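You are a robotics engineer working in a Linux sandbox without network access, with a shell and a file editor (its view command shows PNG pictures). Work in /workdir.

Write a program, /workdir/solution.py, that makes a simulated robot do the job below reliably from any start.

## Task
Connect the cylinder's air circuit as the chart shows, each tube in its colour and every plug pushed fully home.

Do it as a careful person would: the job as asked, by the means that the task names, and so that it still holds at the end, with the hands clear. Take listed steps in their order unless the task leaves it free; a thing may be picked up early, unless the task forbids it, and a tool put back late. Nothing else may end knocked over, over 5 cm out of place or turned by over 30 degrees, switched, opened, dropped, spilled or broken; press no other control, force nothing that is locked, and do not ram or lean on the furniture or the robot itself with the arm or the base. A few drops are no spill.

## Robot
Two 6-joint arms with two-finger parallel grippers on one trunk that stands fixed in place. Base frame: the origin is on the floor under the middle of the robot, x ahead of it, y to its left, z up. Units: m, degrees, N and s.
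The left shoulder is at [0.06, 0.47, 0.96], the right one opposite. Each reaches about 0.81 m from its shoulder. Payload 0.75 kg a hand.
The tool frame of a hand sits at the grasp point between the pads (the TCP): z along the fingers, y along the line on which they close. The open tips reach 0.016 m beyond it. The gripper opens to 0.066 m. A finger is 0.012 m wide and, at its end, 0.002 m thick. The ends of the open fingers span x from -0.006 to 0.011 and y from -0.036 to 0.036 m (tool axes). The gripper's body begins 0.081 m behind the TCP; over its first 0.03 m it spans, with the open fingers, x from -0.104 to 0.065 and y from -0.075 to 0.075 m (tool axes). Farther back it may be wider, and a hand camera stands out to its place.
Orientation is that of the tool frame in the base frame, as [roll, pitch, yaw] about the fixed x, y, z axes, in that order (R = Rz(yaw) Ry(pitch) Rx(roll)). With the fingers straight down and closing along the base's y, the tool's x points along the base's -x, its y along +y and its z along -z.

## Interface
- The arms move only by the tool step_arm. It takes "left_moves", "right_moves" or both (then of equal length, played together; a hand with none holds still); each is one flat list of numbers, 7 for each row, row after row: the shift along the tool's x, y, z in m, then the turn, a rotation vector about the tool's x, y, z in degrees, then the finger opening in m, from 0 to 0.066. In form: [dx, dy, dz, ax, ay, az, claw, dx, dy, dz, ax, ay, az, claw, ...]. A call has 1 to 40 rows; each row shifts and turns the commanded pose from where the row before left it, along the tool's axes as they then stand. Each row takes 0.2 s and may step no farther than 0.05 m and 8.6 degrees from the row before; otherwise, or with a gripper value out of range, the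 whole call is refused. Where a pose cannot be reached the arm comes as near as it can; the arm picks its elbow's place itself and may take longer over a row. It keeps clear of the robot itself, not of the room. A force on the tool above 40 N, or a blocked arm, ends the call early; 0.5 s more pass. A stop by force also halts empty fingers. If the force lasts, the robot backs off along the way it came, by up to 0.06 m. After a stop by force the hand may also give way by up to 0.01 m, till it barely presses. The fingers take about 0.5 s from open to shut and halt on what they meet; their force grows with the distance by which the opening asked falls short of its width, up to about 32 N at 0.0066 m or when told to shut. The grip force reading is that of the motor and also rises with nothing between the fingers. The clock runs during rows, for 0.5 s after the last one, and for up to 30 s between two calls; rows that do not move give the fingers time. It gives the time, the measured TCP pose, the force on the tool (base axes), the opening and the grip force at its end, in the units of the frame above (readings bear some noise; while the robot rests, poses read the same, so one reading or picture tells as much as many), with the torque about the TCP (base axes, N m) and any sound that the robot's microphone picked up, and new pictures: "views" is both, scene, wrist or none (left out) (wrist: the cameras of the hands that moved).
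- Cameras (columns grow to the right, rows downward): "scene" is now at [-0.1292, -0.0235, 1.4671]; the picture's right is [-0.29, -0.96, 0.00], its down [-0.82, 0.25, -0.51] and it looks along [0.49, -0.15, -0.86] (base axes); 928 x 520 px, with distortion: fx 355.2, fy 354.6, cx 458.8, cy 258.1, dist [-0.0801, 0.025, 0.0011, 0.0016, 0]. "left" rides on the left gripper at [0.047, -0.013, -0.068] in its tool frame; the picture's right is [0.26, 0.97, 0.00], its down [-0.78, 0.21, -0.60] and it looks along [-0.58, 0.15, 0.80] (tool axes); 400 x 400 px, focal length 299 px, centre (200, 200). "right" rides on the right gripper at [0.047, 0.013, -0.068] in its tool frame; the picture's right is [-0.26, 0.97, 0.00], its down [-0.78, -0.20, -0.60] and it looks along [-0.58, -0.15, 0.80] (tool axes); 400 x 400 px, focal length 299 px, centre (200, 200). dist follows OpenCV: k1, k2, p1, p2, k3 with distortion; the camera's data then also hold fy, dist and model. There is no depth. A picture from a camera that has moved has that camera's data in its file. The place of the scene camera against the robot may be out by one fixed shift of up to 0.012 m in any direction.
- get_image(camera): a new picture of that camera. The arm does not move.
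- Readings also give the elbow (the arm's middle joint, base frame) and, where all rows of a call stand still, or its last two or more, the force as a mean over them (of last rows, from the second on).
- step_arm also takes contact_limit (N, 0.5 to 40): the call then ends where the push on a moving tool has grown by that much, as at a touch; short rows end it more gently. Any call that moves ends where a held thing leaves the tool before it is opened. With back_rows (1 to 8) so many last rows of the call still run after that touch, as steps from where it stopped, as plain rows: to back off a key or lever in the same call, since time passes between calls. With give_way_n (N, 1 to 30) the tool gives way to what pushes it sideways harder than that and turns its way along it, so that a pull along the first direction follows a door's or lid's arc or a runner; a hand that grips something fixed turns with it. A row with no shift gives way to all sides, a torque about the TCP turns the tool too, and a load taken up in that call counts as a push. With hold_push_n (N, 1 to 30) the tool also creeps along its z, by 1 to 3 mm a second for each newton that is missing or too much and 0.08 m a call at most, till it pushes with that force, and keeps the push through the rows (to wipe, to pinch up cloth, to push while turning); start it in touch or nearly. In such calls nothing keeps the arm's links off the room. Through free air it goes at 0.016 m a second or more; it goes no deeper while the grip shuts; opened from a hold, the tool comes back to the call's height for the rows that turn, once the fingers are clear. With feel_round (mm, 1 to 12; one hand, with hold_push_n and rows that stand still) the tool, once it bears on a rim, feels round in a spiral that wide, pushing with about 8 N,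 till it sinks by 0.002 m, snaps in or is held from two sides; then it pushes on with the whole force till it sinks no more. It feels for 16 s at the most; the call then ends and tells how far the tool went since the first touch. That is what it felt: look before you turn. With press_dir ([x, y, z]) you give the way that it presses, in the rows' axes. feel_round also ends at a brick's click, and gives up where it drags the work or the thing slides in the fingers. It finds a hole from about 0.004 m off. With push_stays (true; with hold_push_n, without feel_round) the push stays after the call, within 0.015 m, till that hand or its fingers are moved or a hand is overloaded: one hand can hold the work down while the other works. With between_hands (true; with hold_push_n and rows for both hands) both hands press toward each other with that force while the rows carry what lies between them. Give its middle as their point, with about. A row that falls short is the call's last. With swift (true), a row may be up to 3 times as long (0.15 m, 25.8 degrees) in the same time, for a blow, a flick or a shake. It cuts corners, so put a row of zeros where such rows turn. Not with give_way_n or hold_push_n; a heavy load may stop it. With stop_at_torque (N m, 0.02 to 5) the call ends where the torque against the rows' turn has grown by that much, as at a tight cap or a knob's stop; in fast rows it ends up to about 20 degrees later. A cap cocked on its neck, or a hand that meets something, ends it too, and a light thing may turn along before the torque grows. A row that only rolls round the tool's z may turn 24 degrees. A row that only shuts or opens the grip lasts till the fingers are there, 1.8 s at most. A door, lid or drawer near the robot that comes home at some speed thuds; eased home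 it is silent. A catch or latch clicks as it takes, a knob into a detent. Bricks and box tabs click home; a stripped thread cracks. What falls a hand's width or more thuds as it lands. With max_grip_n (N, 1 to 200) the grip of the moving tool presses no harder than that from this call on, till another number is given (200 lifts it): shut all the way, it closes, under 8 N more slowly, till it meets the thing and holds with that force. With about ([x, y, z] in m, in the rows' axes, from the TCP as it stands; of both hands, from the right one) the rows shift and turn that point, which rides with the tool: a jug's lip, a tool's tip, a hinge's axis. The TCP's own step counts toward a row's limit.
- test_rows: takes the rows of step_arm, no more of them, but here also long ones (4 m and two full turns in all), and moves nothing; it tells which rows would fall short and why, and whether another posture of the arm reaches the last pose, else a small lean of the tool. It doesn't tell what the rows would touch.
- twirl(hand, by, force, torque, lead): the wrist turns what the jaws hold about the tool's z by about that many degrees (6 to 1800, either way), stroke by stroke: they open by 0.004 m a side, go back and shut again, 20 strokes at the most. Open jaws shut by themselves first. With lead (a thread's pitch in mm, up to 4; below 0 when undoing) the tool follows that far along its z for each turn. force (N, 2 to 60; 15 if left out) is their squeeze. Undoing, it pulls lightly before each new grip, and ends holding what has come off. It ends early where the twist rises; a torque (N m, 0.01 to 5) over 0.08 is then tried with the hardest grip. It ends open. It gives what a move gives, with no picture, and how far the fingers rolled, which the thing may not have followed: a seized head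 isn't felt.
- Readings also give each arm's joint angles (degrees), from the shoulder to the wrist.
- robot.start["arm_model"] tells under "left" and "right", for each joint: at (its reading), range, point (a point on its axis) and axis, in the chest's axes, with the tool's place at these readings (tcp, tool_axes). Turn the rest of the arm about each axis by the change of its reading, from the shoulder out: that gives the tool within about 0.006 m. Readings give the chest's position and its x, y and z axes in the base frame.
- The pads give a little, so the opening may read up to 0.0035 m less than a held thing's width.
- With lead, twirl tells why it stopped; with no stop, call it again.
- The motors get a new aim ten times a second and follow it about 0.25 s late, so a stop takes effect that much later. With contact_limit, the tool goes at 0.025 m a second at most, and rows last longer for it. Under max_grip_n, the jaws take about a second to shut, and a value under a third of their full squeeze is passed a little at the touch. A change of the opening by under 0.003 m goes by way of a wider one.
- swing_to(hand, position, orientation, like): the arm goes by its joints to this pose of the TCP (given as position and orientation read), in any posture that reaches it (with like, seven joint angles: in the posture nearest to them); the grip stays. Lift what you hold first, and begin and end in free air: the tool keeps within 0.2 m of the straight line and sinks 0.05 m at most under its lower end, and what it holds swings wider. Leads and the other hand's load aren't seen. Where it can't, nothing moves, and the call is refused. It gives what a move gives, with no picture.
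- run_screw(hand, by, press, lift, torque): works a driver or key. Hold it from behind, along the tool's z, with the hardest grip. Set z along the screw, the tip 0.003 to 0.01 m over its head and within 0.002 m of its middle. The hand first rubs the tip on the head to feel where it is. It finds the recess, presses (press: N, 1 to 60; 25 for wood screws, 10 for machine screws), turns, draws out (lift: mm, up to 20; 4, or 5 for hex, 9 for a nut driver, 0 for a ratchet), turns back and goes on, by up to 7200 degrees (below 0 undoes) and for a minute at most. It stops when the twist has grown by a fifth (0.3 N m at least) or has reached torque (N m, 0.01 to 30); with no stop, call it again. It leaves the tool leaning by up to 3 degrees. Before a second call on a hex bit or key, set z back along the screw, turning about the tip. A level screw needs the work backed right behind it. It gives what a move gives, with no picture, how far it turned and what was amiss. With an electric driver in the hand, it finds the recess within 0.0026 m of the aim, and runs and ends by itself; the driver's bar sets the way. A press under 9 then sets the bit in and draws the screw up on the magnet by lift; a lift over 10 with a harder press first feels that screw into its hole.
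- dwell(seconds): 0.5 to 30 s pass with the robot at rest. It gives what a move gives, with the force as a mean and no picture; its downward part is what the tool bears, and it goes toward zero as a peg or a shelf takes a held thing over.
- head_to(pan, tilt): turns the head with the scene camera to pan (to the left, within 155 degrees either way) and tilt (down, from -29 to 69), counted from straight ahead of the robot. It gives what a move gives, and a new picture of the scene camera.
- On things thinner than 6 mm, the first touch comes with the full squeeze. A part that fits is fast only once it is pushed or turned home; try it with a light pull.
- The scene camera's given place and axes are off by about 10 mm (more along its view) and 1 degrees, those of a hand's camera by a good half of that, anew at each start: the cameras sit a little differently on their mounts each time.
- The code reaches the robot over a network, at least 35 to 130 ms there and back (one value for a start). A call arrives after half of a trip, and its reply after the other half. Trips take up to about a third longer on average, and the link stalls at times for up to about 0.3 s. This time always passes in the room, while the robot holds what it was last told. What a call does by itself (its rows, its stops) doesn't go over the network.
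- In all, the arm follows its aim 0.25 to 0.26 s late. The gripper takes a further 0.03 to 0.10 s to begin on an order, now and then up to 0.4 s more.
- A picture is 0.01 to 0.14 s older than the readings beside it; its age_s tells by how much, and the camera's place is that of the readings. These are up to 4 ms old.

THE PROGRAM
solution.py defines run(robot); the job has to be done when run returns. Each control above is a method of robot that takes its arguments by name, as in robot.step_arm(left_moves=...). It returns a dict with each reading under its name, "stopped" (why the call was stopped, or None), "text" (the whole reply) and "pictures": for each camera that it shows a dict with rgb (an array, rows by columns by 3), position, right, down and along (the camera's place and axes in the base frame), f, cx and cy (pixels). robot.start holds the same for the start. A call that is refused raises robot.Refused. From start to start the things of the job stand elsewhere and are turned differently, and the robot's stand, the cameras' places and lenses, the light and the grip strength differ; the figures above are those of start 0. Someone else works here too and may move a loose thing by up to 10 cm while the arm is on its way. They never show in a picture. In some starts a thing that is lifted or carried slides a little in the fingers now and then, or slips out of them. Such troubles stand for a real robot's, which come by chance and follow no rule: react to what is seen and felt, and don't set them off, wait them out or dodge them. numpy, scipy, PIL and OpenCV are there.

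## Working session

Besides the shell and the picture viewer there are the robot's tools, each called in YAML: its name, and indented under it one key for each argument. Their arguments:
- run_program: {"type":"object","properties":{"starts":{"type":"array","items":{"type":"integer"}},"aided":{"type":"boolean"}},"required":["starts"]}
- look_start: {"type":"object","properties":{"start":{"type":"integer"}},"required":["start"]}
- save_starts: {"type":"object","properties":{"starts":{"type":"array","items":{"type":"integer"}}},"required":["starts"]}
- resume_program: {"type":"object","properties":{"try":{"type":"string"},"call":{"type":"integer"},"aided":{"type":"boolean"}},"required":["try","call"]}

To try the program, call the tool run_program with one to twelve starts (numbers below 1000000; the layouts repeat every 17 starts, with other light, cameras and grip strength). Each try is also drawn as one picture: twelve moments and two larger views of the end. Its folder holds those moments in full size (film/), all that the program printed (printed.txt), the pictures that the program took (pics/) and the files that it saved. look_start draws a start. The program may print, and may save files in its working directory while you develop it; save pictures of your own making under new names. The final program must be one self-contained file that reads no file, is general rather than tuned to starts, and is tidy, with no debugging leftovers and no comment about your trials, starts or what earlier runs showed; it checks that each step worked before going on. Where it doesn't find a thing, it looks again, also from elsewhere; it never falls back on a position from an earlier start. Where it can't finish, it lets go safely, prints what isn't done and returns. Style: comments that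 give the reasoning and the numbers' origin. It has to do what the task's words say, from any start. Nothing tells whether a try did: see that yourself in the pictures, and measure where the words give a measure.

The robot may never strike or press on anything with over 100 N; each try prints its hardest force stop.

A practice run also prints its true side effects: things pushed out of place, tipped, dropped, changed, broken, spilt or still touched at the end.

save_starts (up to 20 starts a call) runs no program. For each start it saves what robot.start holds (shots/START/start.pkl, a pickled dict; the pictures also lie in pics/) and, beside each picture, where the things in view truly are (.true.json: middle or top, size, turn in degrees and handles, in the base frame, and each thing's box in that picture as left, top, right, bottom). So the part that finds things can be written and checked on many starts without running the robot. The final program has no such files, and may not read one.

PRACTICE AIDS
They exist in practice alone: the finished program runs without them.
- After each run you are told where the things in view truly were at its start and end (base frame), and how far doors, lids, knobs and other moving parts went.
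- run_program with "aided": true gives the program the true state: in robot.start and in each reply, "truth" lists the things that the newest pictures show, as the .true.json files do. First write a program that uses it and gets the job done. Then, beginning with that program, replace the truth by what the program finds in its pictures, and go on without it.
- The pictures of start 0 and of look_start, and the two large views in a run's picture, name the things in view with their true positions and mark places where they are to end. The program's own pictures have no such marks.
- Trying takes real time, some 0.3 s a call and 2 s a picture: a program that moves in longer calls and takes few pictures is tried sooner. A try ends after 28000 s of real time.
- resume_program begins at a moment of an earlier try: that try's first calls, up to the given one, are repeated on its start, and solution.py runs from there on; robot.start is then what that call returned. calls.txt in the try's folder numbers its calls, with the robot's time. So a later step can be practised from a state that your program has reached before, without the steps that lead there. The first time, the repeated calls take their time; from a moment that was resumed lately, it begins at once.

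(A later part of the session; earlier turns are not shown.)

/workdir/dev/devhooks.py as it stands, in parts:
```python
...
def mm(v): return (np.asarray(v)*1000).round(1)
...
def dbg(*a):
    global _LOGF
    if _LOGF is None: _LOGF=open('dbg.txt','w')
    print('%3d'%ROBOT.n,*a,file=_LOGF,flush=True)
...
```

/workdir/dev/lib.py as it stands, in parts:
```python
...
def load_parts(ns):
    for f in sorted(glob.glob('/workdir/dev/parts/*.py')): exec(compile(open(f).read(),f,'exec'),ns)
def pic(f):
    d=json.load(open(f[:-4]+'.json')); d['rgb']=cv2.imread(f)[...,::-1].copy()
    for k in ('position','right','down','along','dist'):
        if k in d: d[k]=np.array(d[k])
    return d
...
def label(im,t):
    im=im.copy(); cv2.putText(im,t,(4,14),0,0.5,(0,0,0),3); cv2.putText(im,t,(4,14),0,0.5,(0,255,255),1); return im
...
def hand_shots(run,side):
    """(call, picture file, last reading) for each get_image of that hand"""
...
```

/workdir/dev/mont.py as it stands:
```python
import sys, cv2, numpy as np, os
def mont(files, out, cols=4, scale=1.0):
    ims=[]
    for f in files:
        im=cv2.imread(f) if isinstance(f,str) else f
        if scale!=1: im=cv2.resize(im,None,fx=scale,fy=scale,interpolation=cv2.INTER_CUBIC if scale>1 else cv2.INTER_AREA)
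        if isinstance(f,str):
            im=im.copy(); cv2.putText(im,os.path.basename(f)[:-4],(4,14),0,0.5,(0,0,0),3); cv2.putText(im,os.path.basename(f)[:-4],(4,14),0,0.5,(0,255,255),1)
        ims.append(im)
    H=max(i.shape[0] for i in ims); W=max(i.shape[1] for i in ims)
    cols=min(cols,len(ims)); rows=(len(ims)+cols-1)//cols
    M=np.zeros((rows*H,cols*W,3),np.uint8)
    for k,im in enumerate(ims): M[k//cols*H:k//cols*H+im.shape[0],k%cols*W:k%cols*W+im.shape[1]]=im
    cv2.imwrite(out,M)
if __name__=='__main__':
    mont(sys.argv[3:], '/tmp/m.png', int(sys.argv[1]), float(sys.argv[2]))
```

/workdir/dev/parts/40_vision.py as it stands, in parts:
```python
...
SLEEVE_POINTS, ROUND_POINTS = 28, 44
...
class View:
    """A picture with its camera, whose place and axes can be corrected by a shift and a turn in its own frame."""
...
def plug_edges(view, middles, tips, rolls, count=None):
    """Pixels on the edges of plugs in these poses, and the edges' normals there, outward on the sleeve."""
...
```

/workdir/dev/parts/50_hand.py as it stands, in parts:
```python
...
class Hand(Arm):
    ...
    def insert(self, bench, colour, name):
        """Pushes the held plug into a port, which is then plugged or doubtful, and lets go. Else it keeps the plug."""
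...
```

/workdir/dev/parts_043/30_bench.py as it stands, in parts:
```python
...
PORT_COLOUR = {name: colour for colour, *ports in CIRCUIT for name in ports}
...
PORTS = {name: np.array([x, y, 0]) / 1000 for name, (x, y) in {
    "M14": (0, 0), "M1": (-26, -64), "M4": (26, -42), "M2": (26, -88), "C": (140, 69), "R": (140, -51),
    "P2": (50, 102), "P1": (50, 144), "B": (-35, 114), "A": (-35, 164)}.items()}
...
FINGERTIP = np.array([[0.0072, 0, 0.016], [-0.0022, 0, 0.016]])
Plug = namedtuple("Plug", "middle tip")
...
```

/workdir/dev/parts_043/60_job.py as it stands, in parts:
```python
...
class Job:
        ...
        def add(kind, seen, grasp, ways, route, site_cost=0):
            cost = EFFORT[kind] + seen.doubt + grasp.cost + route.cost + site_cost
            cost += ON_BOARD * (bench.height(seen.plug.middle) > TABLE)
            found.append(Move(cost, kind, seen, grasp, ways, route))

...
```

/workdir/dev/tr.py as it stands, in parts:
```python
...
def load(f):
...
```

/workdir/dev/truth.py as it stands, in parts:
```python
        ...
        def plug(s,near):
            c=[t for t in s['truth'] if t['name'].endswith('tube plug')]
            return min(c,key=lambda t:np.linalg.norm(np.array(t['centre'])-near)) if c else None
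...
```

View /tmp/m.png

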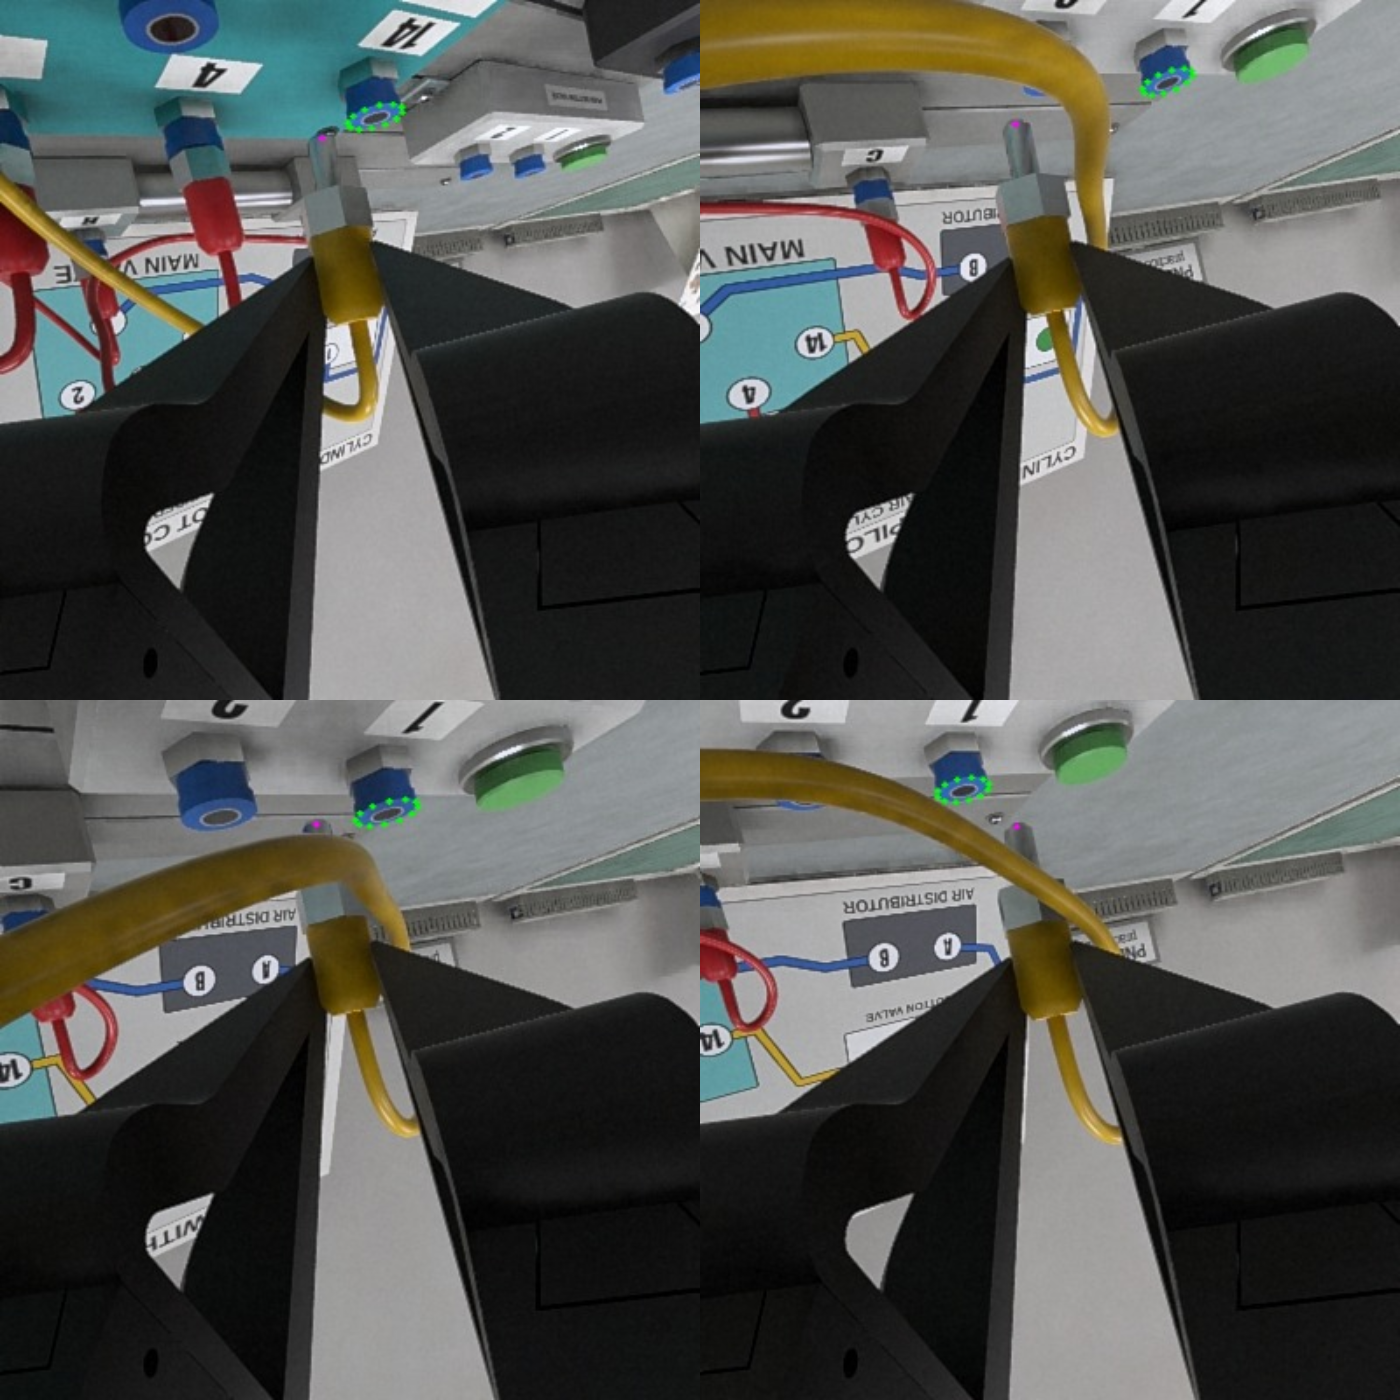

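```bash
cd /workdir; cat > /tmp/corr.py <<'EOF'
import glob,re,numpy as np
rows=[]
for f in sorted(glob.glob('runs/0[234]*/dbg.txt')):
    first=True
    for l in open(f):
        if 'MOVE' in l or 'RECHECK' in l: first=True
        m=re.search(r'^ *(\d+) +port (\w+) ([\d.]+) \[([^\]]*)\]',l)
        if m:
            c=np.array(list(map(float,m[4].split()))); 
            rows.append((f[5:-8],int(m[1]),m[2],float(m[3]),first,c))
            if float(m[3])>=0.27: first=False
F=[r for r in rows if r[4] and r[3]>=0.27]
n=np.array([np.linalg.norm(r[5]) for r in F]); print(len(F),np.percentile(n,[50,90,99,99.5,100]))
for r in sorted(F,key=lambda r:-np.linalg.norm(r[5]))[:25]: print(r,round(np.linalg.norm(r[5]),1))
print()
G=[r for r in rows if not r[4] and r[3]>=0.27]
for r in sorted(G,key=lambda r:-np.linalg.norm(r[5]))[:8]: print(r,round(np.linalg.norm(r[5]),1))
EOF
python3 /tmp/corr.py; ls runs/044_start154/pics | head -5; cat dev/lib.py | head -60
```

```text
1057 [ 4.07553677  9.32423019 20.85505346 22.3339135  43.31397003]
('044_start154', 2250, 'M1', 0.58, True, array([  1.1, -43.3,  -0. ])) 43.3
('023_start16', 933, 'P1', 0.3, True, array([-13.3,  19.6,  25.5])) 34.8
('044_start154', 330, 'P2', 0.42, True, array([ 1.7, 33.6, -2.4])) 33.7
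('024_start114', 125, 'M2', 0.51, True, array([-19.2,  10.7,   6.8])) 23.0
('023_start104', 76, 'R', 0.34, True, array([21.2, -0.5, -8.3])) 22.8
('030_start114', 78, 'R', 0.4, True, array([-17.4,  13. ,   5.6])) 22.4
('023_start110', 421, 'M2', 0.57, True, array([17.9, 11.3, -6.3])) 22.1
('029_start114', 79, 'R', 0.4, True, array([-16.6,  12.7,   5.5])) 21.6
('024_start114', 159, 'R', 0.32, True, array([-17. , -12. ,   4.1])) 21.2
('032_start114', 78, 'R', 0.42, True, array([-16.1,  12.3,   5.6])) 21.0
('028_start114', 77, 'R', 0.43, True, array([-16.9,  11.6,   4.6])) 21.0
('027_start114', 81, 'R', 0.43, True, array([-16.3,  12. ,   4.5])) 20.7
('033_start114', 79, 'R', 0.47, True, array([-15.9,  11.8,   6. ])) 20.7
('024_start16', 48, 'R', 0.29, True, array([-17.3, -10. ,  -4.4])) 20.5
('026_start131', 97, 'M2', 0.59, True, array([-16.9,   9.4,   6.6])) 20.4
('025_start16', 49, 'R', 0.47, True, array([-19.6,  -4.8,  -2.6])) 20.3
('026_start127', 203, 'C', 0.56, True, array([-15.6,  -8.2,  -0.9])) 17.6
('024_start110', 137, 'C', 0.54, True, array([-14.1, -10. ,   2.2])) 17.4
('044_start140', 395, 'A', 0.49, True, array([-16.5,   1. ,  -3.5])) 16.9
('031_start114', 87, 'R', 0.45, True, array([-14.7,   7.4,   1.8])) 16.6
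('027_start127', 153, 'C', 0.59, True, array([-13.4,  -9.4,   1.3])) 16.4
('028_start122', 125, 'C', 0.27, True, array([16.3,  1.2, -0.5])) 16.4
('028_start108', 191, 'C', 0.39, True, array([-15.8,  -3.4,  -0.2])) 16.2
('043_start148', 81, 'R', 0.67, True, array([-13.2,   8.5,   3.7])) 16.1
('030_start108', 483, 'C', 0.37, True, array([-15.6,  -3.1,   0. ])) 15.9

('023_start112', 119, 'R', 0.53, False, array([ 18. ,  16.1, -10.1])) 26.2
('020_start0', 106, 'M2', 0.39, False, array([ 18. ,  13. , -11.2])) 24.9
('023_start110', 197, 'M2', 0.32, False, array([-13.5, -15. ,  10.4])) 22.7
('023_start110', 132, 'M2', 0.52, False, array([12.8, 16.7, -7. ])) 22.2
('023_start104', 82, 'R', 0.62, False, array([-17.1,  -8.5,  11.1])) 22.1
('023_start110', 114, 'M2', 0.34, False, array([-12.6, -14. ,   9.6])) 21.1
('024_start114', 161, 'R', 0.28, False, array([ 9.3, 12.7, -7.3])) 17.4
('023_start110', 431, 'M2', 0.27, False, array([-10.4, -12.6,   5.8])) 17.3
000_left.json
000_left.png
000_right.json
000_right.png
000_scene.json
import glob,os,json,pickle,sys
import numpy as np, cv2
def load_parts(ns):
    for f in sorted(glob.glob('/workdir/dev/parts/*.py')): exec(compile(open(f).read(),f,'exec'),ns)
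def pic(f):
    d=json.load(open(f[:-4]+'.json')); d['rgb']=cv2.imread(f)[...,::-1].copy()
    for k in ('position','right','down','along','dist'):
        if k in d: d[k]=np.array(d[k])
    return d
M14S=[(.481,-.074),(.478,-.057),(.442,-.009),(.425,.069),(.469,.039),(.39,-.018),(.388,-.09),(.378,-.085),(.37,-.005),(.37,-.084),(.46,-.005),(.424,.052),(.378,-.067),(.487,-.106),(.436,-.082),(.363,-.129),(.382,.077)]
def pics(run):
    P=pickle.load(open('/workdir/runs/%s/pics.pkl'%run,'rb'))
    for p in P: p['pic']['rgb']=cv2.imdecode(p['pic'].pop('png'),1); p['run']=run
    return P
def bgr(p): return np.ascontiguousarray(p['rgb'][...,::-1])
def label(im,t):
    im=im.copy(); cv2.putText(im,t,(4,14),0,0.5,(0,0,0),3); cv2.putText(im,t,(4,14),0,0.5,(0,255,255),1); return im
from mont import mont
def calls(run,a,b,h):
    for n,name,kw,r in pickle.load(open('/workdir/runs/%s/log.pkl'%run,'rb')):
        if a<=n<=b: print(n,name,len(kw.get(h+'_moves',[]))//7,r.get('t'),r.get(h+'_position'),r.get(h+'_force'),r.get(h+'_finger_gap'),r.get(h+'_grip_force'),r.get(h+'_joint angles'),r.get('stopped'))

def dots(im,view,pts,col,s=1,r=1):
    for u in view.project(np.asarray(pts).reshape(-1,3)):
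        if np.all(np.abs(u)<5000): cv2.circle(im,tuple(np.round(((u+0.5)*s-0.5)*8).astype(int)),int(r*8),col,-1,cv2.LINE_AA,3)
def mm(v): return (np.asarray(v)*1000).round(1)

def hand_shots(run,side):
    """(call, picture file, last reading) for each get_image of that hand"""
    L=pickle.load(open('/workdir/runs/%s/log.pkl'%run,'rb'))
    fs=sorted(glob.glob('/workdir/runs/%s/pics/*_%s.png'%(run,side)),key=lambda f:int(os.path.basename(f).split('_')[0]))[1:]
    out=[]; last=None
    for n,name,kw,r in L:
        if side+'_position' in r: last=r
        if name=='get_image' and kw['camera']==side: out.append((n,fs[len(out)],last))
    return out
```

```bash
cd /workdir; cat > /tmp/st.py <<'EOF'
import glob,re,numpy as np,collections
D=collections.defaultdict(list); E=collections.defaultdict(list)
for f in sorted(glob.glob('runs/0[234]*/dbg.txt')):
    seen=set()
    for l in open(f):
        if ' chart ' in l[:14]:
            for n,s,v in re.findall(r'([A-Z]\w*)(\*?) ([\d.]+)',l):
                if s and n not in seen: seen.add(n); D[n].append((float(v),f[5:-8]))
                elif not s: E[n].append(float(v))
for n in D:
    v=np.array([x for x,_ in D[n]]); print(n,len(v),np.percentile(v,[1,5,50]).round(2),sorted(D[n])[:4],'| empty',np.percentile(E[n],[50,99,100]).round(2))
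EOF
python3 /tmp/st.py; grep -n "EXACT" -B4 -A8 runs/044_start140/dbg.txt runs/044_start153/dbg.txt | cut -c23-200
```

```text
R 102 [0.76 0.76 0.82] [(0.75, '029_start132'), (0.76, '023_start112'), (0.76, '027_start122'), (0.76, '028_start122')] | empty [0.   0.61 0.61]
M2 100 [0.76 0.77 0.83] [(0.71, '042_start140'), (0.76, '031_start132'), (0.77, '023_start112'), (0.77, '028_start132')] | empty [0.01 0.83 0.84]
C 98 [0.73 0.76 0.81] [(0.72, '033_start132'), (0.73, '044_start159'), (0.74, '026_start128'), (0.75, '023_start110')] | empty [0. 0. 0.]
M4 95 [0.76 0.78 0.83] [(0.57, '042_start140'), (0.77, '023_start110'), (0.77, '023_start112'), (0.77, '031_start132')] | empty [0.01 0.76 0.8 ]
M14 97 [0.7  0.73 0.78] [(0.69, '022_start0'), (0.7, '043_start151'), (0.73, '023_start110'), (0.73, '026_start126')] | empty [0.   0.19 0.26]
P2 95 [0.5  0.73 0.8 ] [(0.02, '044_start154'), (0.53, '042_start140'), (0.68, '043_start140'), (0.71, '025_start121')] | empty [0.01 0.36 0.51]
P1 98 [0.77 0.78 0.82] [(0.75, '026_start128'), (0.77, '022_start0'), (0.77, '027_start122'), (0.78, '023_start106')] | empty [0.25 0.57 0.69]
A 96 [0.8  0.82 0.85] [(0.8, '026_start128'), (0.8, '043_start151'), (0.81, '022_start0'), (0.81, '026_start132')] | empty [0.41 0.62 0.74]
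M1 96 [0.76 0.78 0.81] [(0.76, '022_start0'), (0.76, '026_start128'), (0.77, '023_start106'), (0.77, '026_start122')] | empty [0.26 0.39 0.49]
B 4 [0.82 0.82 0.86] [(0.82, '030_start129'), (0.85, '031_start129'), (0.86, '022_start16'), (0.92, '029_start129')] | empty [0.4  0.6  0.64]
txt-209-323   held 0.49 gap 0.0117 ahead 1.8 deep 4.1 y -0.1 slant 58 side 2
txt-210-325   held 0.43 gap 0.0117 ahead 2.5 deep -0.0 y -1.1 slant 65 side 3
txt-211-325   port P2 0.60 [ 3.  -3.5  1.9] tip [-16.  -34.1  12.2] tilt [-10.9  -7.8]
txt-212-325   room -23.3 swing 12 REFUSED [ 53.  53.  72. -38. -13.  24.]
txt:213:325   EXACT [ 57.  53.  73.  29. -11. -35.] [ 57.  50.  67. -31.  13.  29.]
txt-214-327   held 0.47 gap 0.0117 ahead 1.8 deep 4.1 y -0.2 slant 61 side 2
txt-215-327   port P2 0.53 [-3.2  3.5 -0.7] tip [  1.6 -24.4  10.2] tilt [3.2 2.6]
txt-216-327   room -5.4 swing 7  [ 56.  57.  61.  29.   1. -37.]
txt-217-329   held 0.45 gap 0.0117 ahead 2.0 deep 3.3 y -0.3 slant 61 side 2
txt-218-329   port P2 0.56 [ 1.2 -2.2 -1.8] tip [-2.8  4.3  3.8] tilt [-0.2 -0. ]
txt-219-332   settled [ 0.1 -0.6  3.4]
txt-220-333   touch [1.6 1.3 0.7] [-1.8 -2.1  2. ]
txt-221-334   felt [-0.8  3.  -6.9] [-3.3 -3.8  4.1] ): it sank and bears again, or i

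txt-162-254   port P2 0.66 [ 2.6 -0.8  4. ] tip [-53.9 -10.6  28.8] tilt [-11.2  -5.3]
txt-163-256   held 0.50 gap 0.0114 ahead 1.6 deep 4.3 y -0.1 slant 65 side 2
txt-164-256   port P2 0.66 [-1.9 -0.4 -3. ] tip [-26.4   0.3   3.8] tilt [-4.5 -7.4]
txt-165-256   room -18.2 swing 28 REFUSED [ 41.  50.  77. -74. -20.  60.]
txt:166:256   EXACT [  51.   50.   79. -124.   18.  130.] [ 48.  46.  80. -81.  -1.  76.]
txt-167-258   held 0.51 gap 0.0114 ahead 1.6 deep 5.0 y 0.1 slant 64 side 2
txt-168-258   port P2 0.00 [0.8 0.5 2. ] tip [1.1 1.2 7.8] tilt [-0.2  0.6]
txt-169-261   settled [0.3 0.3 4.1]
txt-170-262   touch [0.7 0.6 4.2] [-5.2 -6.3  9.4]
txt-171-263   felt [ 2.5  5.  -2.9] [-1.9 -0.1  2.7] ): it sank and bears again, or i
txt-172-264   bear 9 0 [-0.2 -0.1 -0.8] [ 3.1 -0.3  8.8]
txt-173-265    heard: snap
txt-174-265   bear 12 0 [-0.2 -0.3 -5.5] [ 2.9  0.5 12.9]
```

```bash
cd /workdir; cat > /tmp/corr2.py <<'EOF'
import glob,re,numpy as np,pickle,os,sys
sys.path.insert(0,'dev'); from lib import *
ns={}; load_parts(ns); PORTS=ns['PORTS']
def nums(s): return [float(x) for x in re.findall(r'-?\d+\.?\d*',s)]
rows=[]
for f in sorted(glob.glob('runs/0[23]*/states.pkl')):
    if os.path.getsize(f)<1e5: continue
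    d=os.path.dirname(f); l=[l for l in open(d+'/dbg.txt') if ' bench ' in l[:12]]
    if not l: continue
    x=nums(l[0])[1:]; o=np.array(x[:3]); off={'left':np.array(x[6:9])/1000,'right':np.array(x[9:12])/1000}
    for s in pickle.load(open(f,'rb')):
        if s['tag']=='port' and s['match']>0.33:
            e=s['port']-o-off[s['hand']]
            ds={n:np.linalg.norm(e-p) for n,p in PORTS.items()}; own=ds.pop(s['name'])
            rows.append((round((min(ds.values())-own)*1000,1),round(own*1000,1),d[5:],s['n'],s['name'],s['hand'],mm(e-PORTS[s['name']]),round(s['match'],2)))
print(len(rows))
for r in sorted(rows,key=lambda r:r[0])[:12]: print(r)
print()
for r in sorted(rows,key=lambda r:-r[1])[:12]: print(r)
EOF
python3 /tmp/corr2.py; cat > /tmp/st2.py <<'EOF'
import glob,re,numpy as np,collections
R=[]
for f in sorted(glob.glob('runs/0[234]*/dbg.txt')):
    for l in open(f):
        if ' chart ' in l[:14]:
            for n,s,v in re.findall(r'([A-Z]\w*)(\*?) ([\d.]+)',l):
                if s: R.append((float(v),f[5:-8],n))
print(len(R)); low={}
for v,r,n in R:
    if v<0.62: low.setdefault((r,n),[]).append(v)
for k,v in low.items(): print(k,len(v),min(v),max(v))
EOF
python3 /tmp/st2.py
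```

```text
1350
(np.float64(5.2), np.float64(26.0), '027_start127', 238, 'M4', 'left', array([-22.8, -11.6,   4.6]), np.float32(0.45))
(np.float64(6.2), np.float64(19.1), '028_start122', 315, 'P2', 'left', array([ 0.6, 17.7,  6.9]), np.float32(0.36))
(np.float64(6.5), np.float64(25.4), '027_start127', 240, 'M4', 'left', array([-21.9, -12.1,   3.9]), np.float32(0.34))
(np.float64(7.5), np.float64(25.8), '030_start114', 256, 'M2', 'right', array([-21.3,  13. ,   6.8]), np.float32(0.36))
(np.float64(7.7), np.float64(18.4), '028_start122', 317, 'P2', 'left', array([ 0.7, 16.9,  7.4]), np.float32(0.37))
(np.float64(8.1), np.float64(25.5), '032_start114', 232, 'M2', 'right', array([-20.6,  13.7,   6.2]), np.float32(0.58))
(np.float64(8.4), np.float64(18.0), '028_start122', 253, 'P2', 'left', array([ 1. , 16.6,  6.9]), np.float32(0.4))
(np.float64(8.8), np.float64(25.2), '028_start114', 225, 'M2', 'right', array([-21.3,  11.4,   7.1]), np.float32(0.42))
(np.float64(9.3), np.float64(17.8), '028_start122', 313, 'P2', 'left', array([ 0.1, 16.1,  7.6]), np.float32(0.41))
(np.float64(9.4), np.float64(24.7), '028_start114', 211, 'M2', 'right', array([-20.8,  11.8,   6. ]), np.float32(0.4))
(np.float64(9.4), np.float64(17.5), '029_start122', 397, 'P2', 'left', array([-0.2, 16. ,  7.1]), np.float32(0.46))
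(np.float64(9.5), np.float64(17.6), '028_start122', 251, 'P2', 'left', array([-0.1, 16. ,  7.5]), np.float32(0.47))

(np.float64(22.1), np.float64(28.2), '028_start114', 503, 'B', 'right', array([-25.9,   7.7,   8.2]), np.float32(0.53))
(np.float64(43.8), np.float64(28.0), '029_start114', 1574, 'M1', 'right', array([-23.8,  12.8,   7.1]), np.float32(0.35))
(np.float64(22.1), np.float64(27.6), '027_start114', 524, 'B', 'right', array([-25.2,   7.9,   7.9]), np.float32(0.55))
(np.float64(43.6), np.float64(27.5), '029_start114', 1570, 'M1', 'right', array([-23.2,  13.1,   6.9]), np.float32(0.35))
(np.float64(44.7), np.float64(27.1), '033_start114', 688, 'M1', 'right', array([-23.3,  12.2,   6.8]), np.float32(0.41))
(np.float64(44.3), np.float64(26.6), '029_start114', 1572, 'M1', 'right', array([-22.5,  12.7,   6.5]), np.float32(0.35))
(np.float64(45.3), np.float64(26.6), '033_start114', 692, 'M1', 'right', array([-22.9,  11.7,   6.8]), np.float32(0.39))
(np.float64(44.8), np.float64(26.5), '029_start114', 706, 'M14', 'right', array([-23.6,   8.5,   8.5]), np.float32(0.43))
(np.float64(46.6), np.float64(26.4), '029_start114', 702, 'M14', 'right', array([-22.1,  12.4,   7.2]), np.float32(0.42))
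(np.float64(46.1), np.float64(26.2), '027_start114', 326, 'M14', 'right', array([-22.8,  10.9,   6.7]), np.float32(0.49))
(np.float64(5.2), np.float64(26.0), '027_start127', 238, 'M4', 'left', array([-22.8, -11.6,   4.6]), np.float32(0.45))
(np.float64(45.5), np.float64(25.9), '027_start114', 489, 'M1', 'right', array([-22. ,  11.6,   7.2]), np.float32(0.48))
11212
('023_start103', 'M4') 4 0.55 0.55
('023_start103', 'M2') 1 0.54 0.54
('023_start109', 'M2') 1 0.41 0.41
('024_start110', 'M4') 4 0.54 0.55
('024_start113', 'M4') 1 0.59 0.59
('024_start15', 'M4') 2 0.45 0.47
('025_start16', 'M4') 4 0.61 0.61
('026_start124', 'M4') 1 0.55 0.55
('027_start114', 'M2') 1 0.43 0.43
('028_start133', 'R') 1 0.61 0.61
('029_start120', 'M2') 1 0.56 0.56
('029_start127', 'P2') 1 0.36 0.36
('029_start132', 'M4') 8 0.41 0.61
('029_start132', 'M2') 6 0.43 0.57
('029_start132', 'R') 1 0.0 0.0
('030_start108', 'M4') 13 0.44 0.58
('030_start114', 'M14') 35 0.0 0.19
('030_start114', 'M2') 1 0.25 0.25
('030_start114', 'P2') 34 0.0 0.01
('031_start114', 'M4') 1 0.6 0.6
('031_start114', 'M2') 1 0.0 0.0
('031_start114', 'R') 1 0.0 0.0
('031_start120', 'M2') 1 0.0 0.0
('031_start120', 'M4') 2 0.46 0.51
('032_start120', 'M4') 4 0.52 0.55
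('032_start120', 'M2') 1 0.06 0.06
('032_start120', 'R') 1 0.0 0.0
('032_start132', 'M4') 1 0.42 0.42
('032_start132', 'M14') 1 0.58 0.58
('033_start116', 'M4') 2 0.46 0.46
('033_start116', 'M2') 2 0.56 0.56
('033_start132', 'M4') 8 0.38 0.4
('042_start140', 'M4') 2 0.57 0.58
('042_start140', 'P2') 2 0.53 0.53
('043_start140', 'M4') 4 0.34 0.61
('043_start140', 'P2') 3 0.44 0.44
('043_start151', 'M2') 1 0.49 0.49
('044_start154', 'P2') 43 0.02 0.21
('044_start154', 'A') 14 0.32 0.34
('044_start154', 'C') 1 0.36 0.36
('044_start154', 'R') 1 0.01 0.01
('044_start154', 'M4') 1 0.57 0.57
('044_start154', 'M2') 1 0.57 0.57
```

```bash
cd /workdir; cat dev/seq.py; python3 - <<'EOF'
import re
def blocks(run):
    B=[];cur=[]
    for l in open('runs/%s/dbg.txt'%run):
        if 'MOVE' in l or 'RECHECK' in l: B.append(cur);cur=[]
        cur.append(l.rstrip()[:170])
    B.append(cur); return B[1:]
for run,idx in (('044_start157',[1,2,3,4]),('044_start158',[4,7]),('044_start140',[1,9])):
    B=blocks(run)
    for i in idx:
        print('=====',run,i); print('\n'.join(l for l in B[i] if ' chart ' not in l and ' scene ' not in l and 'shift' not in l))
EOF
```

```text
import glob,re,sys,collections
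tot=collections.Counter()
for d in sorted(sum((glob.glob('/workdir/runs/%s_start*'%a) for a in sys.argv[1:]),[])):
    L=open(d+'/dbg.txt').read().split('\n'); idx=[i for i,l in enumerate(L) if l[3:].lstrip('0123456789').startswith((' MOVE',' RECHECK'))]+[len(L)]
    out=[]; 
    for i,j in zip(idx,idx[1:]):
        seg=L[i:j]; T='\n'.join(seg); n=seg[0].split()[0]
        if 'RECHECK' in seg[0]: k='R'; port=seg[0].split()[2]
        else:
            m=re.search(r'MOVE (\w+) (plug in|hand over|lay down|drag) (\w+) (\w+)',seg[0]); k={'plug in':'p','hand over':'h','lay down':'l','drag':'d'}[m[2]]; port=m[4]
        if k=='d':
            g=re.findall(r'dragged ([\d.]+)',T); r='+' if len(g)==3 and float(g[-1])>0.0005 else '~' if g else '0' if ' shut ' in T else '^' if ' down [' in T else '?'
        else: r='S' if 'heard: snap' in T else 'X' if 'DROP' in T else '+' if 'put down' in T else '0' if 'missed' in T else '^' if ' down [' in T else '-' if re.search(r'grasp \(',T) else 'n' if 'grasp None' in T else '?'
        tot[k+r]+=1; w=k+r+'P'*('heard: pop' in T)+'!'*('passed its limit' in T)+'E'*('EXC' in T)
        out.append(w+('%s@%s'%(port,n) if r=='X' else port if r=='S' else ''))
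    o=[]
    for w in out:
        if o and o[-1][0]==w: o[-1][1]+=1
        else: o.append([w,1])
    print(d.split('start')[1],' '.join(w+('*%d'%c if c>1 else '') for w,c in o))
print(sorted(tot.items()))
===== 044_start157 1
118 MOVE red plug in right M2 0.0 ('right', 55, False, 0, 0, 0, 0.026, 0.003) [  15.1 -246.8  -44.7] None
120   near 1.14 0.45 [-4.  -8.4 -6.7] yaw 160->168 pitch -5
120   grasp ('right', 55, False, 0, 0, 0, 0.026, 0.003)
122   near 1.25 0.50 [-1.1  0.8  2.4] yaw 168->168 pitch -3
124   down [-0.   1.   5.3] [-1.3 -1.1  8.9]
127   held 0.45 gap 0.0116 ahead 1.2 deep -24.4 y -5.6 slant 65 side 6
129   held 0.42 gap 0.0116 ahead 1.4 deep -25.9 y -5.9 slant 64 side 5
129   port M2 0.36 [-7.2  0.9 -2.7] tip [ -6.1 -31.1  27.1] tilt [-3.3  4.2]
131   held 0.38 gap 0.0116 ahead 1.3 deep -26.0 y -5.9 slant 64 side 6
131   port M2 0.19 [ 0.7  0.3 -0.5] tip [ -2.6 -21.2   6.9] tilt [-1.   0.2]
133   held 0.40 gap 0.0116 ahead 1.4 deep -27.4 y -6.2 slant 64 side 6
133   port M2 0.29 [ 0.8  1.5 -0.4] tip [-39.  -17.2  29.3] tilt [-3.8  4.4]
135   held 0.41 gap 0.0116 ahead 1.4 deep -27.4 y -6.1 slant 64 side 6
135   port M2 0.18 [-5.  -3.2  0.6] tip [-23.2  -0.3   3. ] tilt [-1.2 -0.4]
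137   held 0.41 gap 0.0116 ahead 1.3 deep -27.0 y -6.1 slant 64 side 6
137   port M2 0.27 [ 0.2 -0.4  0.1] tip [1.5 0.9 4.8] tilt [ 0.1 -0.2]
139   settled [0.  0.2 3.9]
140   touch [-0.2 -0.7 -4.6] [-1.5 -1.1  2.7]
141   bear 9 0 [-2.5 -0.3 -7.2] [ 1.7 -0.4  8.7]
142   bear 12 0 [-2.6  0.9 -7.9] [-2.4  1.  18. ]
143   bear 12 9 [ -2.2   0.7 -12.2] [-1.5  0.7 14.5]
144   bear 15 9 [ -2.9  -1.  -16.2] [-2.2 -1.  16.7]
145 !! step_arm t 269.8 stopped: stopped in row 7 (right hand): the held thing left the tool; the commanded pose is now the measured one [([0.3988, -0.0917, 0.77], [-2.0,
145   bear 18 9 [-20.3  -5.1 -50.8] [-2.4  0.5  2.7]
146   pull 3 2.6 [ 1.2 -1.  -2. ]
147   pull 6 16.9 [ 0.8  0.5 -3.8]
===== 044_start157 2
150 RECHECK M2 [Way(cost=0.0, hand='left', slant=55, flipped=False)]
159   loose 0.0 (-28,-159)  0; 0.0 (108,310) L 30; 0.0 (160,317) L 30; 28.2 (153,-110)  0; 30.2 (0,-120)  0; 30.6 (-60,-124)  0;
===== 044_start157 3
159 MOVE red lay down right M2 11.4 ('right', 90, False, 0, 0, 0.0255, 0.014, 0.002) [ -28.6 -159.3  -44.7] None
161   near 1.19 0.44 [-2.6 -0.7  2.7] yaw -40->-29 pitch -10
161   grasp ('right', 90, False, 0, 0, 0.0255, 0.014, 0.002)
163   near 1.19 0.48 [-3.6  0.4 -3.1] yaw -29->-28 pitch -12
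169   down [-0.4  0.5  0.8] [ 0.7 -1.8  7.2]
171   put down (array([  -0. , -293.5]), -120) 0.0049
180   loose 0.0 (17,-278)  0; 0.0 (108,310) L 30; 0.0 (160,317) L 30; 29.1 (233,-44)  0; 29.5 (125,-103)  0;
===== 044_start157 4
180 MOVE red plug in right M2 0.0 ('right', 55, False, 0, 0, 0, 0.026, 0.003) [  17.1 -278.4  -44.7] None
182   near 1.16 0.44 [2.2 6.7 3. ] yaw -40->-30 pitch 6
182   grasp ('right', 55, False, 0, 0, 0, 0.026, 0.003)
184   near 1.24 0.47 [-1.5  5.1 -0. ] yaw -30->-33 pitch 5
187   down [0.5 0.1 1.8] [-5.9 -2.9  8.8]
188 !! step_arm t 356.6 stopped: stopped in row 1 (right hand): the force on the tool passed its limit at 40 N (the readings are from after the stop); the commanded pose 
190   held 0.43 gap 0.0122 ahead 0.7 deep 5.6 y -0.3 slant 64 side 1
192   held 0.45 gap 0.0122 ahead 0.5 deep 3.5 y -1.2 slant 63 side -1
192   port M2 0.53 [ 2.  -3.5  0.6] tip [-14.7 -28.7  20.4] tilt [-4.6 -6.4]
194   held 0.48 gap 0.0122 ahead 0.6 deep 5.1 y -0.3 slant 64 side 1
194   port M2 0.42 [-2.3  1.9 -0.5] tip [ -2.5 -23.1   6.9] tilt [-1.9  0. ]
196   held 0.46 gap 0.0122 ahead 0.6 deep 3.3 y -0.9 slant 63 side 1
196   port M2 0.34 [-0.2  0.5  0.1] tip [ 0.6 -0.3  2.6] tilt [0.4 0.7]
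200   settled [0.4 0.  3.9]
201   touch [1.3 1.2 2. ] [-2.4 -2.7  2.3]
202   felt [ 2.1  2.4 -7.8] [-2.7 -3.3  2.6] ): it sank and bears again, or i
203   bear 9 0 [-0.  -0.3 -0.2] [5.7 0.1 8. ]
204   bear 12 0 [-0.2 -0.2 -1.6] [-1.2 -0.3 16. ]
205    heard: snap
205   bear 12 9 [ 1.7 -0.3 -6.1] [-3.3  0.2 15.8]
===== 044_start158 4
194 MOVE yellow plug in right M14 0.2 ('right', 55, False, 0, 0, 0, 0.026, 0.003) [  16.7 -238.4  -44.7] (array([ -53.8, -305.3]), -100)
196   near 1.06 0.43 [-3.8  1.3 -1.8] yaw 70->74 pitch -0
196   grasp ('right', 55, False, 0, 0, 0, 0.026, 0.003)
198   near 1.20 0.54 [-0.3  1.5  0.4] yaw 74->73 pitch 1
201   down [0.8 0.9 1.3] [-4.6 -3.1  6. ]
204   held 0.50 gap 0.0115 ahead 2.8 deep 5.9 y -0.0 slant 60 side 1
209   held 0.40 gap 0.0112 ahead -3.7 deep -7.9 y -1.4 slant 89 side -2
209   port M14 0.41 [-0.3 -2.   0.2] tip [-10.3 -37.8  17.6] tilt [-15.6 -23.5]
209   put down (array([-100., -210.]), 90) 0.0112
===== 044_start158 7
284 MOVE blue plug in left P1 0.0 ('left', 55, False, 0, 0, 0, 0.026, 0.003) [-87.4 284.7 -44.7] (array([156. , 435.3]), 70)
286   near 1.22 0.46 [-3.9  1.6 -1.2] yaw -90->-95 pitch 2
286   grasp ('left', 55, False, 0, 0, 0, 0.026, 0.003)
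288   near 1.29 0.44 [-1.6 -1.5 -0.4] yaw -95->-95 pitch 4
292   down [-0.2 -1.1  1.3] [-0.3  0.3  2.7]
295   held 0.50 gap 0.0115 ahead 2.4 deep 5.8 y -0.1 slant 55 side -1
300   held 0.29 gap 0.0115 ahead -0.6 deep -1.8 y 1.0 slant 68 side 4
300   held 0.28 gap 0.0115 ahead 0.2 deep -4.4 y 1.6 slant 63 side 3
302   held 0.44 gap 0.0115 ahead 1.9 deep 2.3 y 0.1 slant 88 side 0
302   port P1 0.62 [ 1.9 -0.6 -2. ] tip [-52.   33.3  28.8] tilt [-23.7  27.4]
302   put down (array([ 50., 290.]), -115) 0.0115
===== 044_start140 1
109 MOVE red plug in right M2 0.0 ('right', 55, False, 0, 0, 0, 0.026, 0.003) [   4.3 -255.5  -44.7] None
111   near 1.23 0.53 [-4.5 -4.7 -6.7] yaw 170->168 pitch -1
111   grasp ('right', 55, False, 0, 0, 0, 0.026, 0.003)
113   near 1.29 0.47 [-0.6  2.  -0.4] yaw 168->168 pitch -2
115   down [-0.5  0.4  5.3] [ 0.1 -1.6  8.5]
118   held 0.42 gap 0.0115 ahead 5.4 deep -4.8 y -1.1 slant 66 side 3
120   held 0.42 gap 0.0115 ahead 5.2 deep -6.9 y -1.8 slant 68 side 2
120   port M2 0.76 [-5.1  0.4 -3.4] tip [ -7.2 -32.4  27.6] tilt [-14.9 -12.1]
122   held 0.39 gap 0.0115 ahead 5.3 deep -3.6 y -1.5 slant 65 side 4
122   port M2 0.45 [-2.7  1.   0.8] tip [ -1.9 -22.8   6.7] tilt [0.4 1.9]
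124   held 0.41 gap 0.0115 ahead 5.1 deep -1.6 y -0.7 slant 63 side 2
124   port M2 0.47 [-1.   1.4 -0. ] tip [-0.6 -4.   4.3] tilt [2.8 0.1]
129   settled [-0.5 -0.5  3.3]
130   touch [ 1.1 -1.7 -1.9] [-2.2 -1.8  3. ]
131   felt [  6.3   6.2 -11.3] [-3.4 -9.1  7. ]
132   bear 9 0 [ 0.  -0.9 -0.5] [-2.2 -1.8 15. ]
133   bear 12 0 [-0.  -1.1 -0.8] [-3.8 -0.8 17.7]
134   bear 12 9 [ 1.9 -1.8 -2. ] [-5.8  1.4 19. ]
135   bear 15 9 [ 2.9 -1.6 -2.5] [-9.5 -0.4 22.7]
136   bear 18 9 [ 2.9 -1.6 -2.6] [-4.7 -1.  20.7]
137   pull 3 0.2 [-10.4   0.3   0.8]
138   pull 6 1.3 [-2.6  0.7 -4.6]
139   pull 9 24.2 [ 0.2  0.3 -2.2]
143   held 0.36 gap 0.0115 ahead -0.2 deep -3.5 y -1.6 slant 77 side 2
143   port M2 0.29 [ 0.9 -4.4  1.1] tip [-45.1 -22.9  23.6] tilt [-16.8 -15.2]
143   put down (array([  44.2, -314.1]), -110) 0.0115
152   loose 0.0 (50,-298)  0; 0.9 (107,307) L 30; 1.8 (158,312) L 30;
===== 044_start140 9
414 MOVE blue plug in right M1 3.7 ('right', 55, False, -20, 0, 0, 0.026, 0.003) [ 180.6 -207.2  -44.7] (array([  27.8, -369.3]), -80)
416   near 1.18 0.44 [-2.8 -0.2 -7.2] yaw 100->91 pitch -0
416   grasp ('right', 55, False, -10, 0, 0, 0.026, 0.003)
418   near 1.21 0.46 [-2.5  2.  -1.2] yaw 91->94 pitch 0
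421   down [1.1 0.7 1. ] [ 3.7 -1.1  7.5]
424   held 0.43 gap 0.0115 ahead 5.1 deep 0.4 y -1.2 slant 60 side 2
429   held 0.39 gap 0.0115 ahead 5.4 deep -2.4 y -1.7 slant 62 side 3
429   port M1 0.47 [-0.4 -0.4  3.4] tip [-10.7 -31.4  10.4] tilt [-10.9  -8.7]
431   held 0.39 gap 0.0115 ahead 5.1 deep -1.2 y -1.2 slant 65 side 4
431   port M1 0.42 [-4.   2.9  0.5] tip [  3.7 -25.2   9.4] tilt [-1.6 -2.3]
433   held 0.39 gap 0.0115 ahead 5.3 deep -1.3 y -1.5 slant 61 side 3
433   port M1 0.39 [-1.4  1.6 -0.8] tip [ 2.4 -1.6  4.4] tilt [2.7 1.8]
436   settled [-0.1  0.3  4.2]
437   touch [ 0.9  0.5 -3.6] [-2.4 -3.7  4.1]
438   felt [ -3.5  -7.5 -13.8] [-2.6 -2.6  3.8] ): it sank and bears again, or i
438   overshoot -0.7
439   pull 3 3.2 [ 0.8  0.2 -2.3]
440   pull 6 17.4 [ 2.   0.2 -0.9]
443   held 0.30 gap 0.0115 ahead 7.8 deep -7.3 y -2.0 slant 43 side 8
443   port M1 0.45 [ 2.  -1.8  1. ] tip [-31.7  -8.4  31.8] tilt [ 1.3 14.3]
445   held 0.34 gap 0.0115 ahead 11.5 deep -6.7 y -2.8 slant 31 side 4
445   port M1 0.48 [ 4.9 -5.1 -1.4] tip [-26.6   8.1  11.6] tilt [ 7.7 10.2]
447   held 0.32 gap 0.0115 ahead 10.1 deep -10.4 y -2.8 slant 41 side 6
447   port M1 0.45 [-0.1  1.5  1.1] tip [-1.8 -1.8  1.8] tilt [-6.9 -7.7]
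449   settled [0.3 0.1 4.2]
450   touch [ 0.2  0.8 -4.9] [0.2 0.3 0.9]
451   bear 9 0 [-2.   0.5 -8.5] [-1.  -0.1 13.6]
452   bear 12 0 [-1.8  0.5 -8.6] [-6.   0.8 17.2]
453   bear 12 9 [ -6.6   1.5 -23.2] [-1.7  0.2 11.6]
454   bear 15 9 [ -7.1   1.5 -25.6] [-2.9 -0.2 20.2]
455   bear 18 9 [ -5.8   1.6 -25.6] [-2.7  0.1 24.6]
456   pull 3 4.8 [ 0.8  0.5 -1.5]
457   pull 6 21.4 [ 3.2 -0.1 -1.4]
460   held 0.30 gap 0.0117 ahead 0.8 deep -8.2 y -2.6 slant 52 side 6
460   port M1 0.50 [ 1.4 -2.   0.3] tip [ -3.8 -36.7  28.1] tilt [-11.5  -4.3]
462   held 0.37 gap 0.0117 ahead 1.3 deep -7.2 y -2.3 slant 50 side 7
462   port M1 0.44 [-12.6   6.4  -0.1] tip [ 17.2 -32.5   8. ] tilt [0.8 2.1]
464   held 0.36 gap 0.0117 ahead 5.1 deep -6.6 y -2.9 slant 31 side 2
464   port M1 0.11 [-2.4  2.  -0.3] tip [7.1 3.3 8.8] tilt [12.5 13.8]
469   settled [-0.6 -0.8  2.3]
470   touch [1.  1.  1.2] [-0.5 -1.8  1.8]
471   felt [  1.6   0.1 -24.5] [-1.1 -0.9  1.3] ): it sank and bears again, or i
472   bear 9 0 [-1.2  0.  -1.9] [-2.3 -0.2  9. ]
473   bear 12 0 [-3.8 -0.2 -7.3] [-2.9  0.2 17.4]
474   bear 12 9 [-3.3 -0.3 -7.4] [-14.6  -0.3  22.7]
475   bear 15 9 [-3.5 -0.3 -7.3] [ 0.5  0.6 21.7]
476   bear 18 9 [-3.2 -0.4 -7.5] [-13.8   1.9  29.6]
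477   pull 3 3.1 [ 1.1 -0.5 -1.5]
478   pull 6 18.2 [-0.3  0.8 -1.9]
481   held 0.24 gap 0.0115 ahead 2.7 deep -4.5 y -2.5 slant 30 side 6
481   held 0.25 gap 0.0115 ahead 3.0 deep -5.1 y -2.7 slant 30 side 7
483   held 0.26 gap 0.0115 ahead 5.9 deep -11.5 y -3.9 slant 30 side 2
483   held 0.26 gap 0.0115 ahead 5.9 deep -11.5 y -3.9 slant 30 side 2
485   held 0.26 gap 0.0115 ahead 8.5 deep -9.2 y -4.3 slant 15 side -2
485   held 0.26 gap 0.0115 ahead 8.5 deep -9.2 y -4.3 slant 15 side -2
489   settled [-0.3 -0.5  2.6]
490   touch [-0.4 -0.2 -5.1] [0.7 0.6 0.8]
491   bear 9 0 [ -9.1  -1.5 -22.9] [1.5 1.5 1.8]
492   bear 12 0 [-14.1  -3.5 -35.9] [-1.5 -0.2 10. ]
493   bear 12 9 [-15.7  -1.6 -38.3] [-7.3 -1.2 21.3]
494   bear 15 9 [-18.   -0.1 -42. ] [-10.    1.   27.3]
495   bear 18 9 [-18.1  -0.  -42. ] [-3.   0.2 22.1]
496   pull 3 5.2 [ 3.7  0.8 -2. ]
497   pull 6 22.4 [ 2.5  0.5 -2.7]
498   put down (array([ -50., -210.]), 65) 0.0115
```

```bash
cd /workdir; cat > /tmp/viewheld.py <<'EOF'
import sys,re; sys.path.insert(0,'/workdir/dev')
from lib import *
ns={'dbg':lambda*a:0,'dbg_pic':lambda*a:0}; load_parts(ns); globals().update(ns)
def nums(s): return [float(x) for x in re.findall(r'-?\d+\.?\d*',s)]
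def from_text(a,d,y,sl,sd):
    s=np.radians(sd); t=np.array([np.sin(np.radians(sl)),0,np.cos(np.radians(sl))])*np.sqrt(1-s*s); t[1]=s
    b=np.array([-abs(t[2])*np.sign(t[0])*np.sign(t[2]),0,abs(t[0])])
    m=np.linalg.solve(np.array([t,b,[0,1,0]]),[a/1000+(FINGERTIP@t).max(),(FINGERTIP@b).max()-d/1000,y/1000]); return Plug(m,t)
def held_looks(run):
    """views in the tool frame, with the logged fits"""
    d='/workdir/runs/'+run
    L=pickle.load(open(d+'/log.pkl','rb')); side={n:kw['camera'] for n,name,kw,r in L if name=='get_image'}
    shots={h:{n:(f,r) for n,f,r in hand_shots(run,h)} for h in('left','right')}
    shift={}; out=[]; seq=0; first=True; touched=False
    mount={}
    for l in open(d+'/dbg.txt'):
        w=l.split()
        if len(w)<2: continue
        if w[1]=='shift': shift[side[int(w[0])]]=np.array(nums(l)[4:7])/1000
        if w[1]=='MOVE': colour=w[2]; first=True; seq=int(w[0]); touched=False
        if w[1]=='RECHECK': colour=PORT_COLOUR[w[2]]; first=True; seq=int(w[0]); touched=False
        if w[1]=='touch': touched=True
        if w[1]=='held':
            n=int(w[0]); h=side[n]; f,r=shots[h][n]; x=nums(l)
            o=dict(run=run,n=n,h=h,f=f,seq=seq,first=first,colour=colour,match=x[1],gap=x[2],text=x[3:],shift=shift[h],touched=touched,pos=np.array(r[h+'_position']),ori=r[h+'_orientation'])
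            if out and out[-1]['n']==n: o['first']=out[-1]['first']; out[-1]=o
            else: out.append(o)
            first=False
    return out
def tool_view(o):
    v=View(pic(o['f'])); R=Rotation.from_euler('xyz',o['ori'],degrees=True).as_matrix()
    v.place=(v.place+v.axes@o['shift']-o['pos'])@R; v.axes=R.T@v.axes; return v
def draw(v,plug,s=4):
    im=cv2.resize(np.clip(v.rgb*1.3,0,255).astype(np.uint8)[...,::-1],None,fx=s,fy=s,interpolation=cv2.INTER_CUBIC)
    px,_=plug_edges(v,plug.middle[None],plug.tip[None],np.zeros(1),ROUND_POINTS)
    for u in px[0]: cv2.circle(im,tuple(np.round((u+.5)*s-.5).astype(int)),2,(0,255,0),-1)
    return im[40*s:220*s,130*s:250*s]
if __name__=='__main__':
    ims=[]
    for run,ns_ in (('044_start157',(127,129,190)),('044_start140',(118,424,445))):
        for o in held_looks(run):
            if o['n'] in ns_: ims.append(label(draw(tool_view(o),from_text(*o['text'])),'%d %s'%(o['n'],o['text'])))
    cv2.imwrite('/tmp/m.png',np.vstack([np.hstack(ims[:3]),np.hstack(ims[3:])]))
EOF
python3 /tmp/viewheld.py
```

```text
(no output)
```

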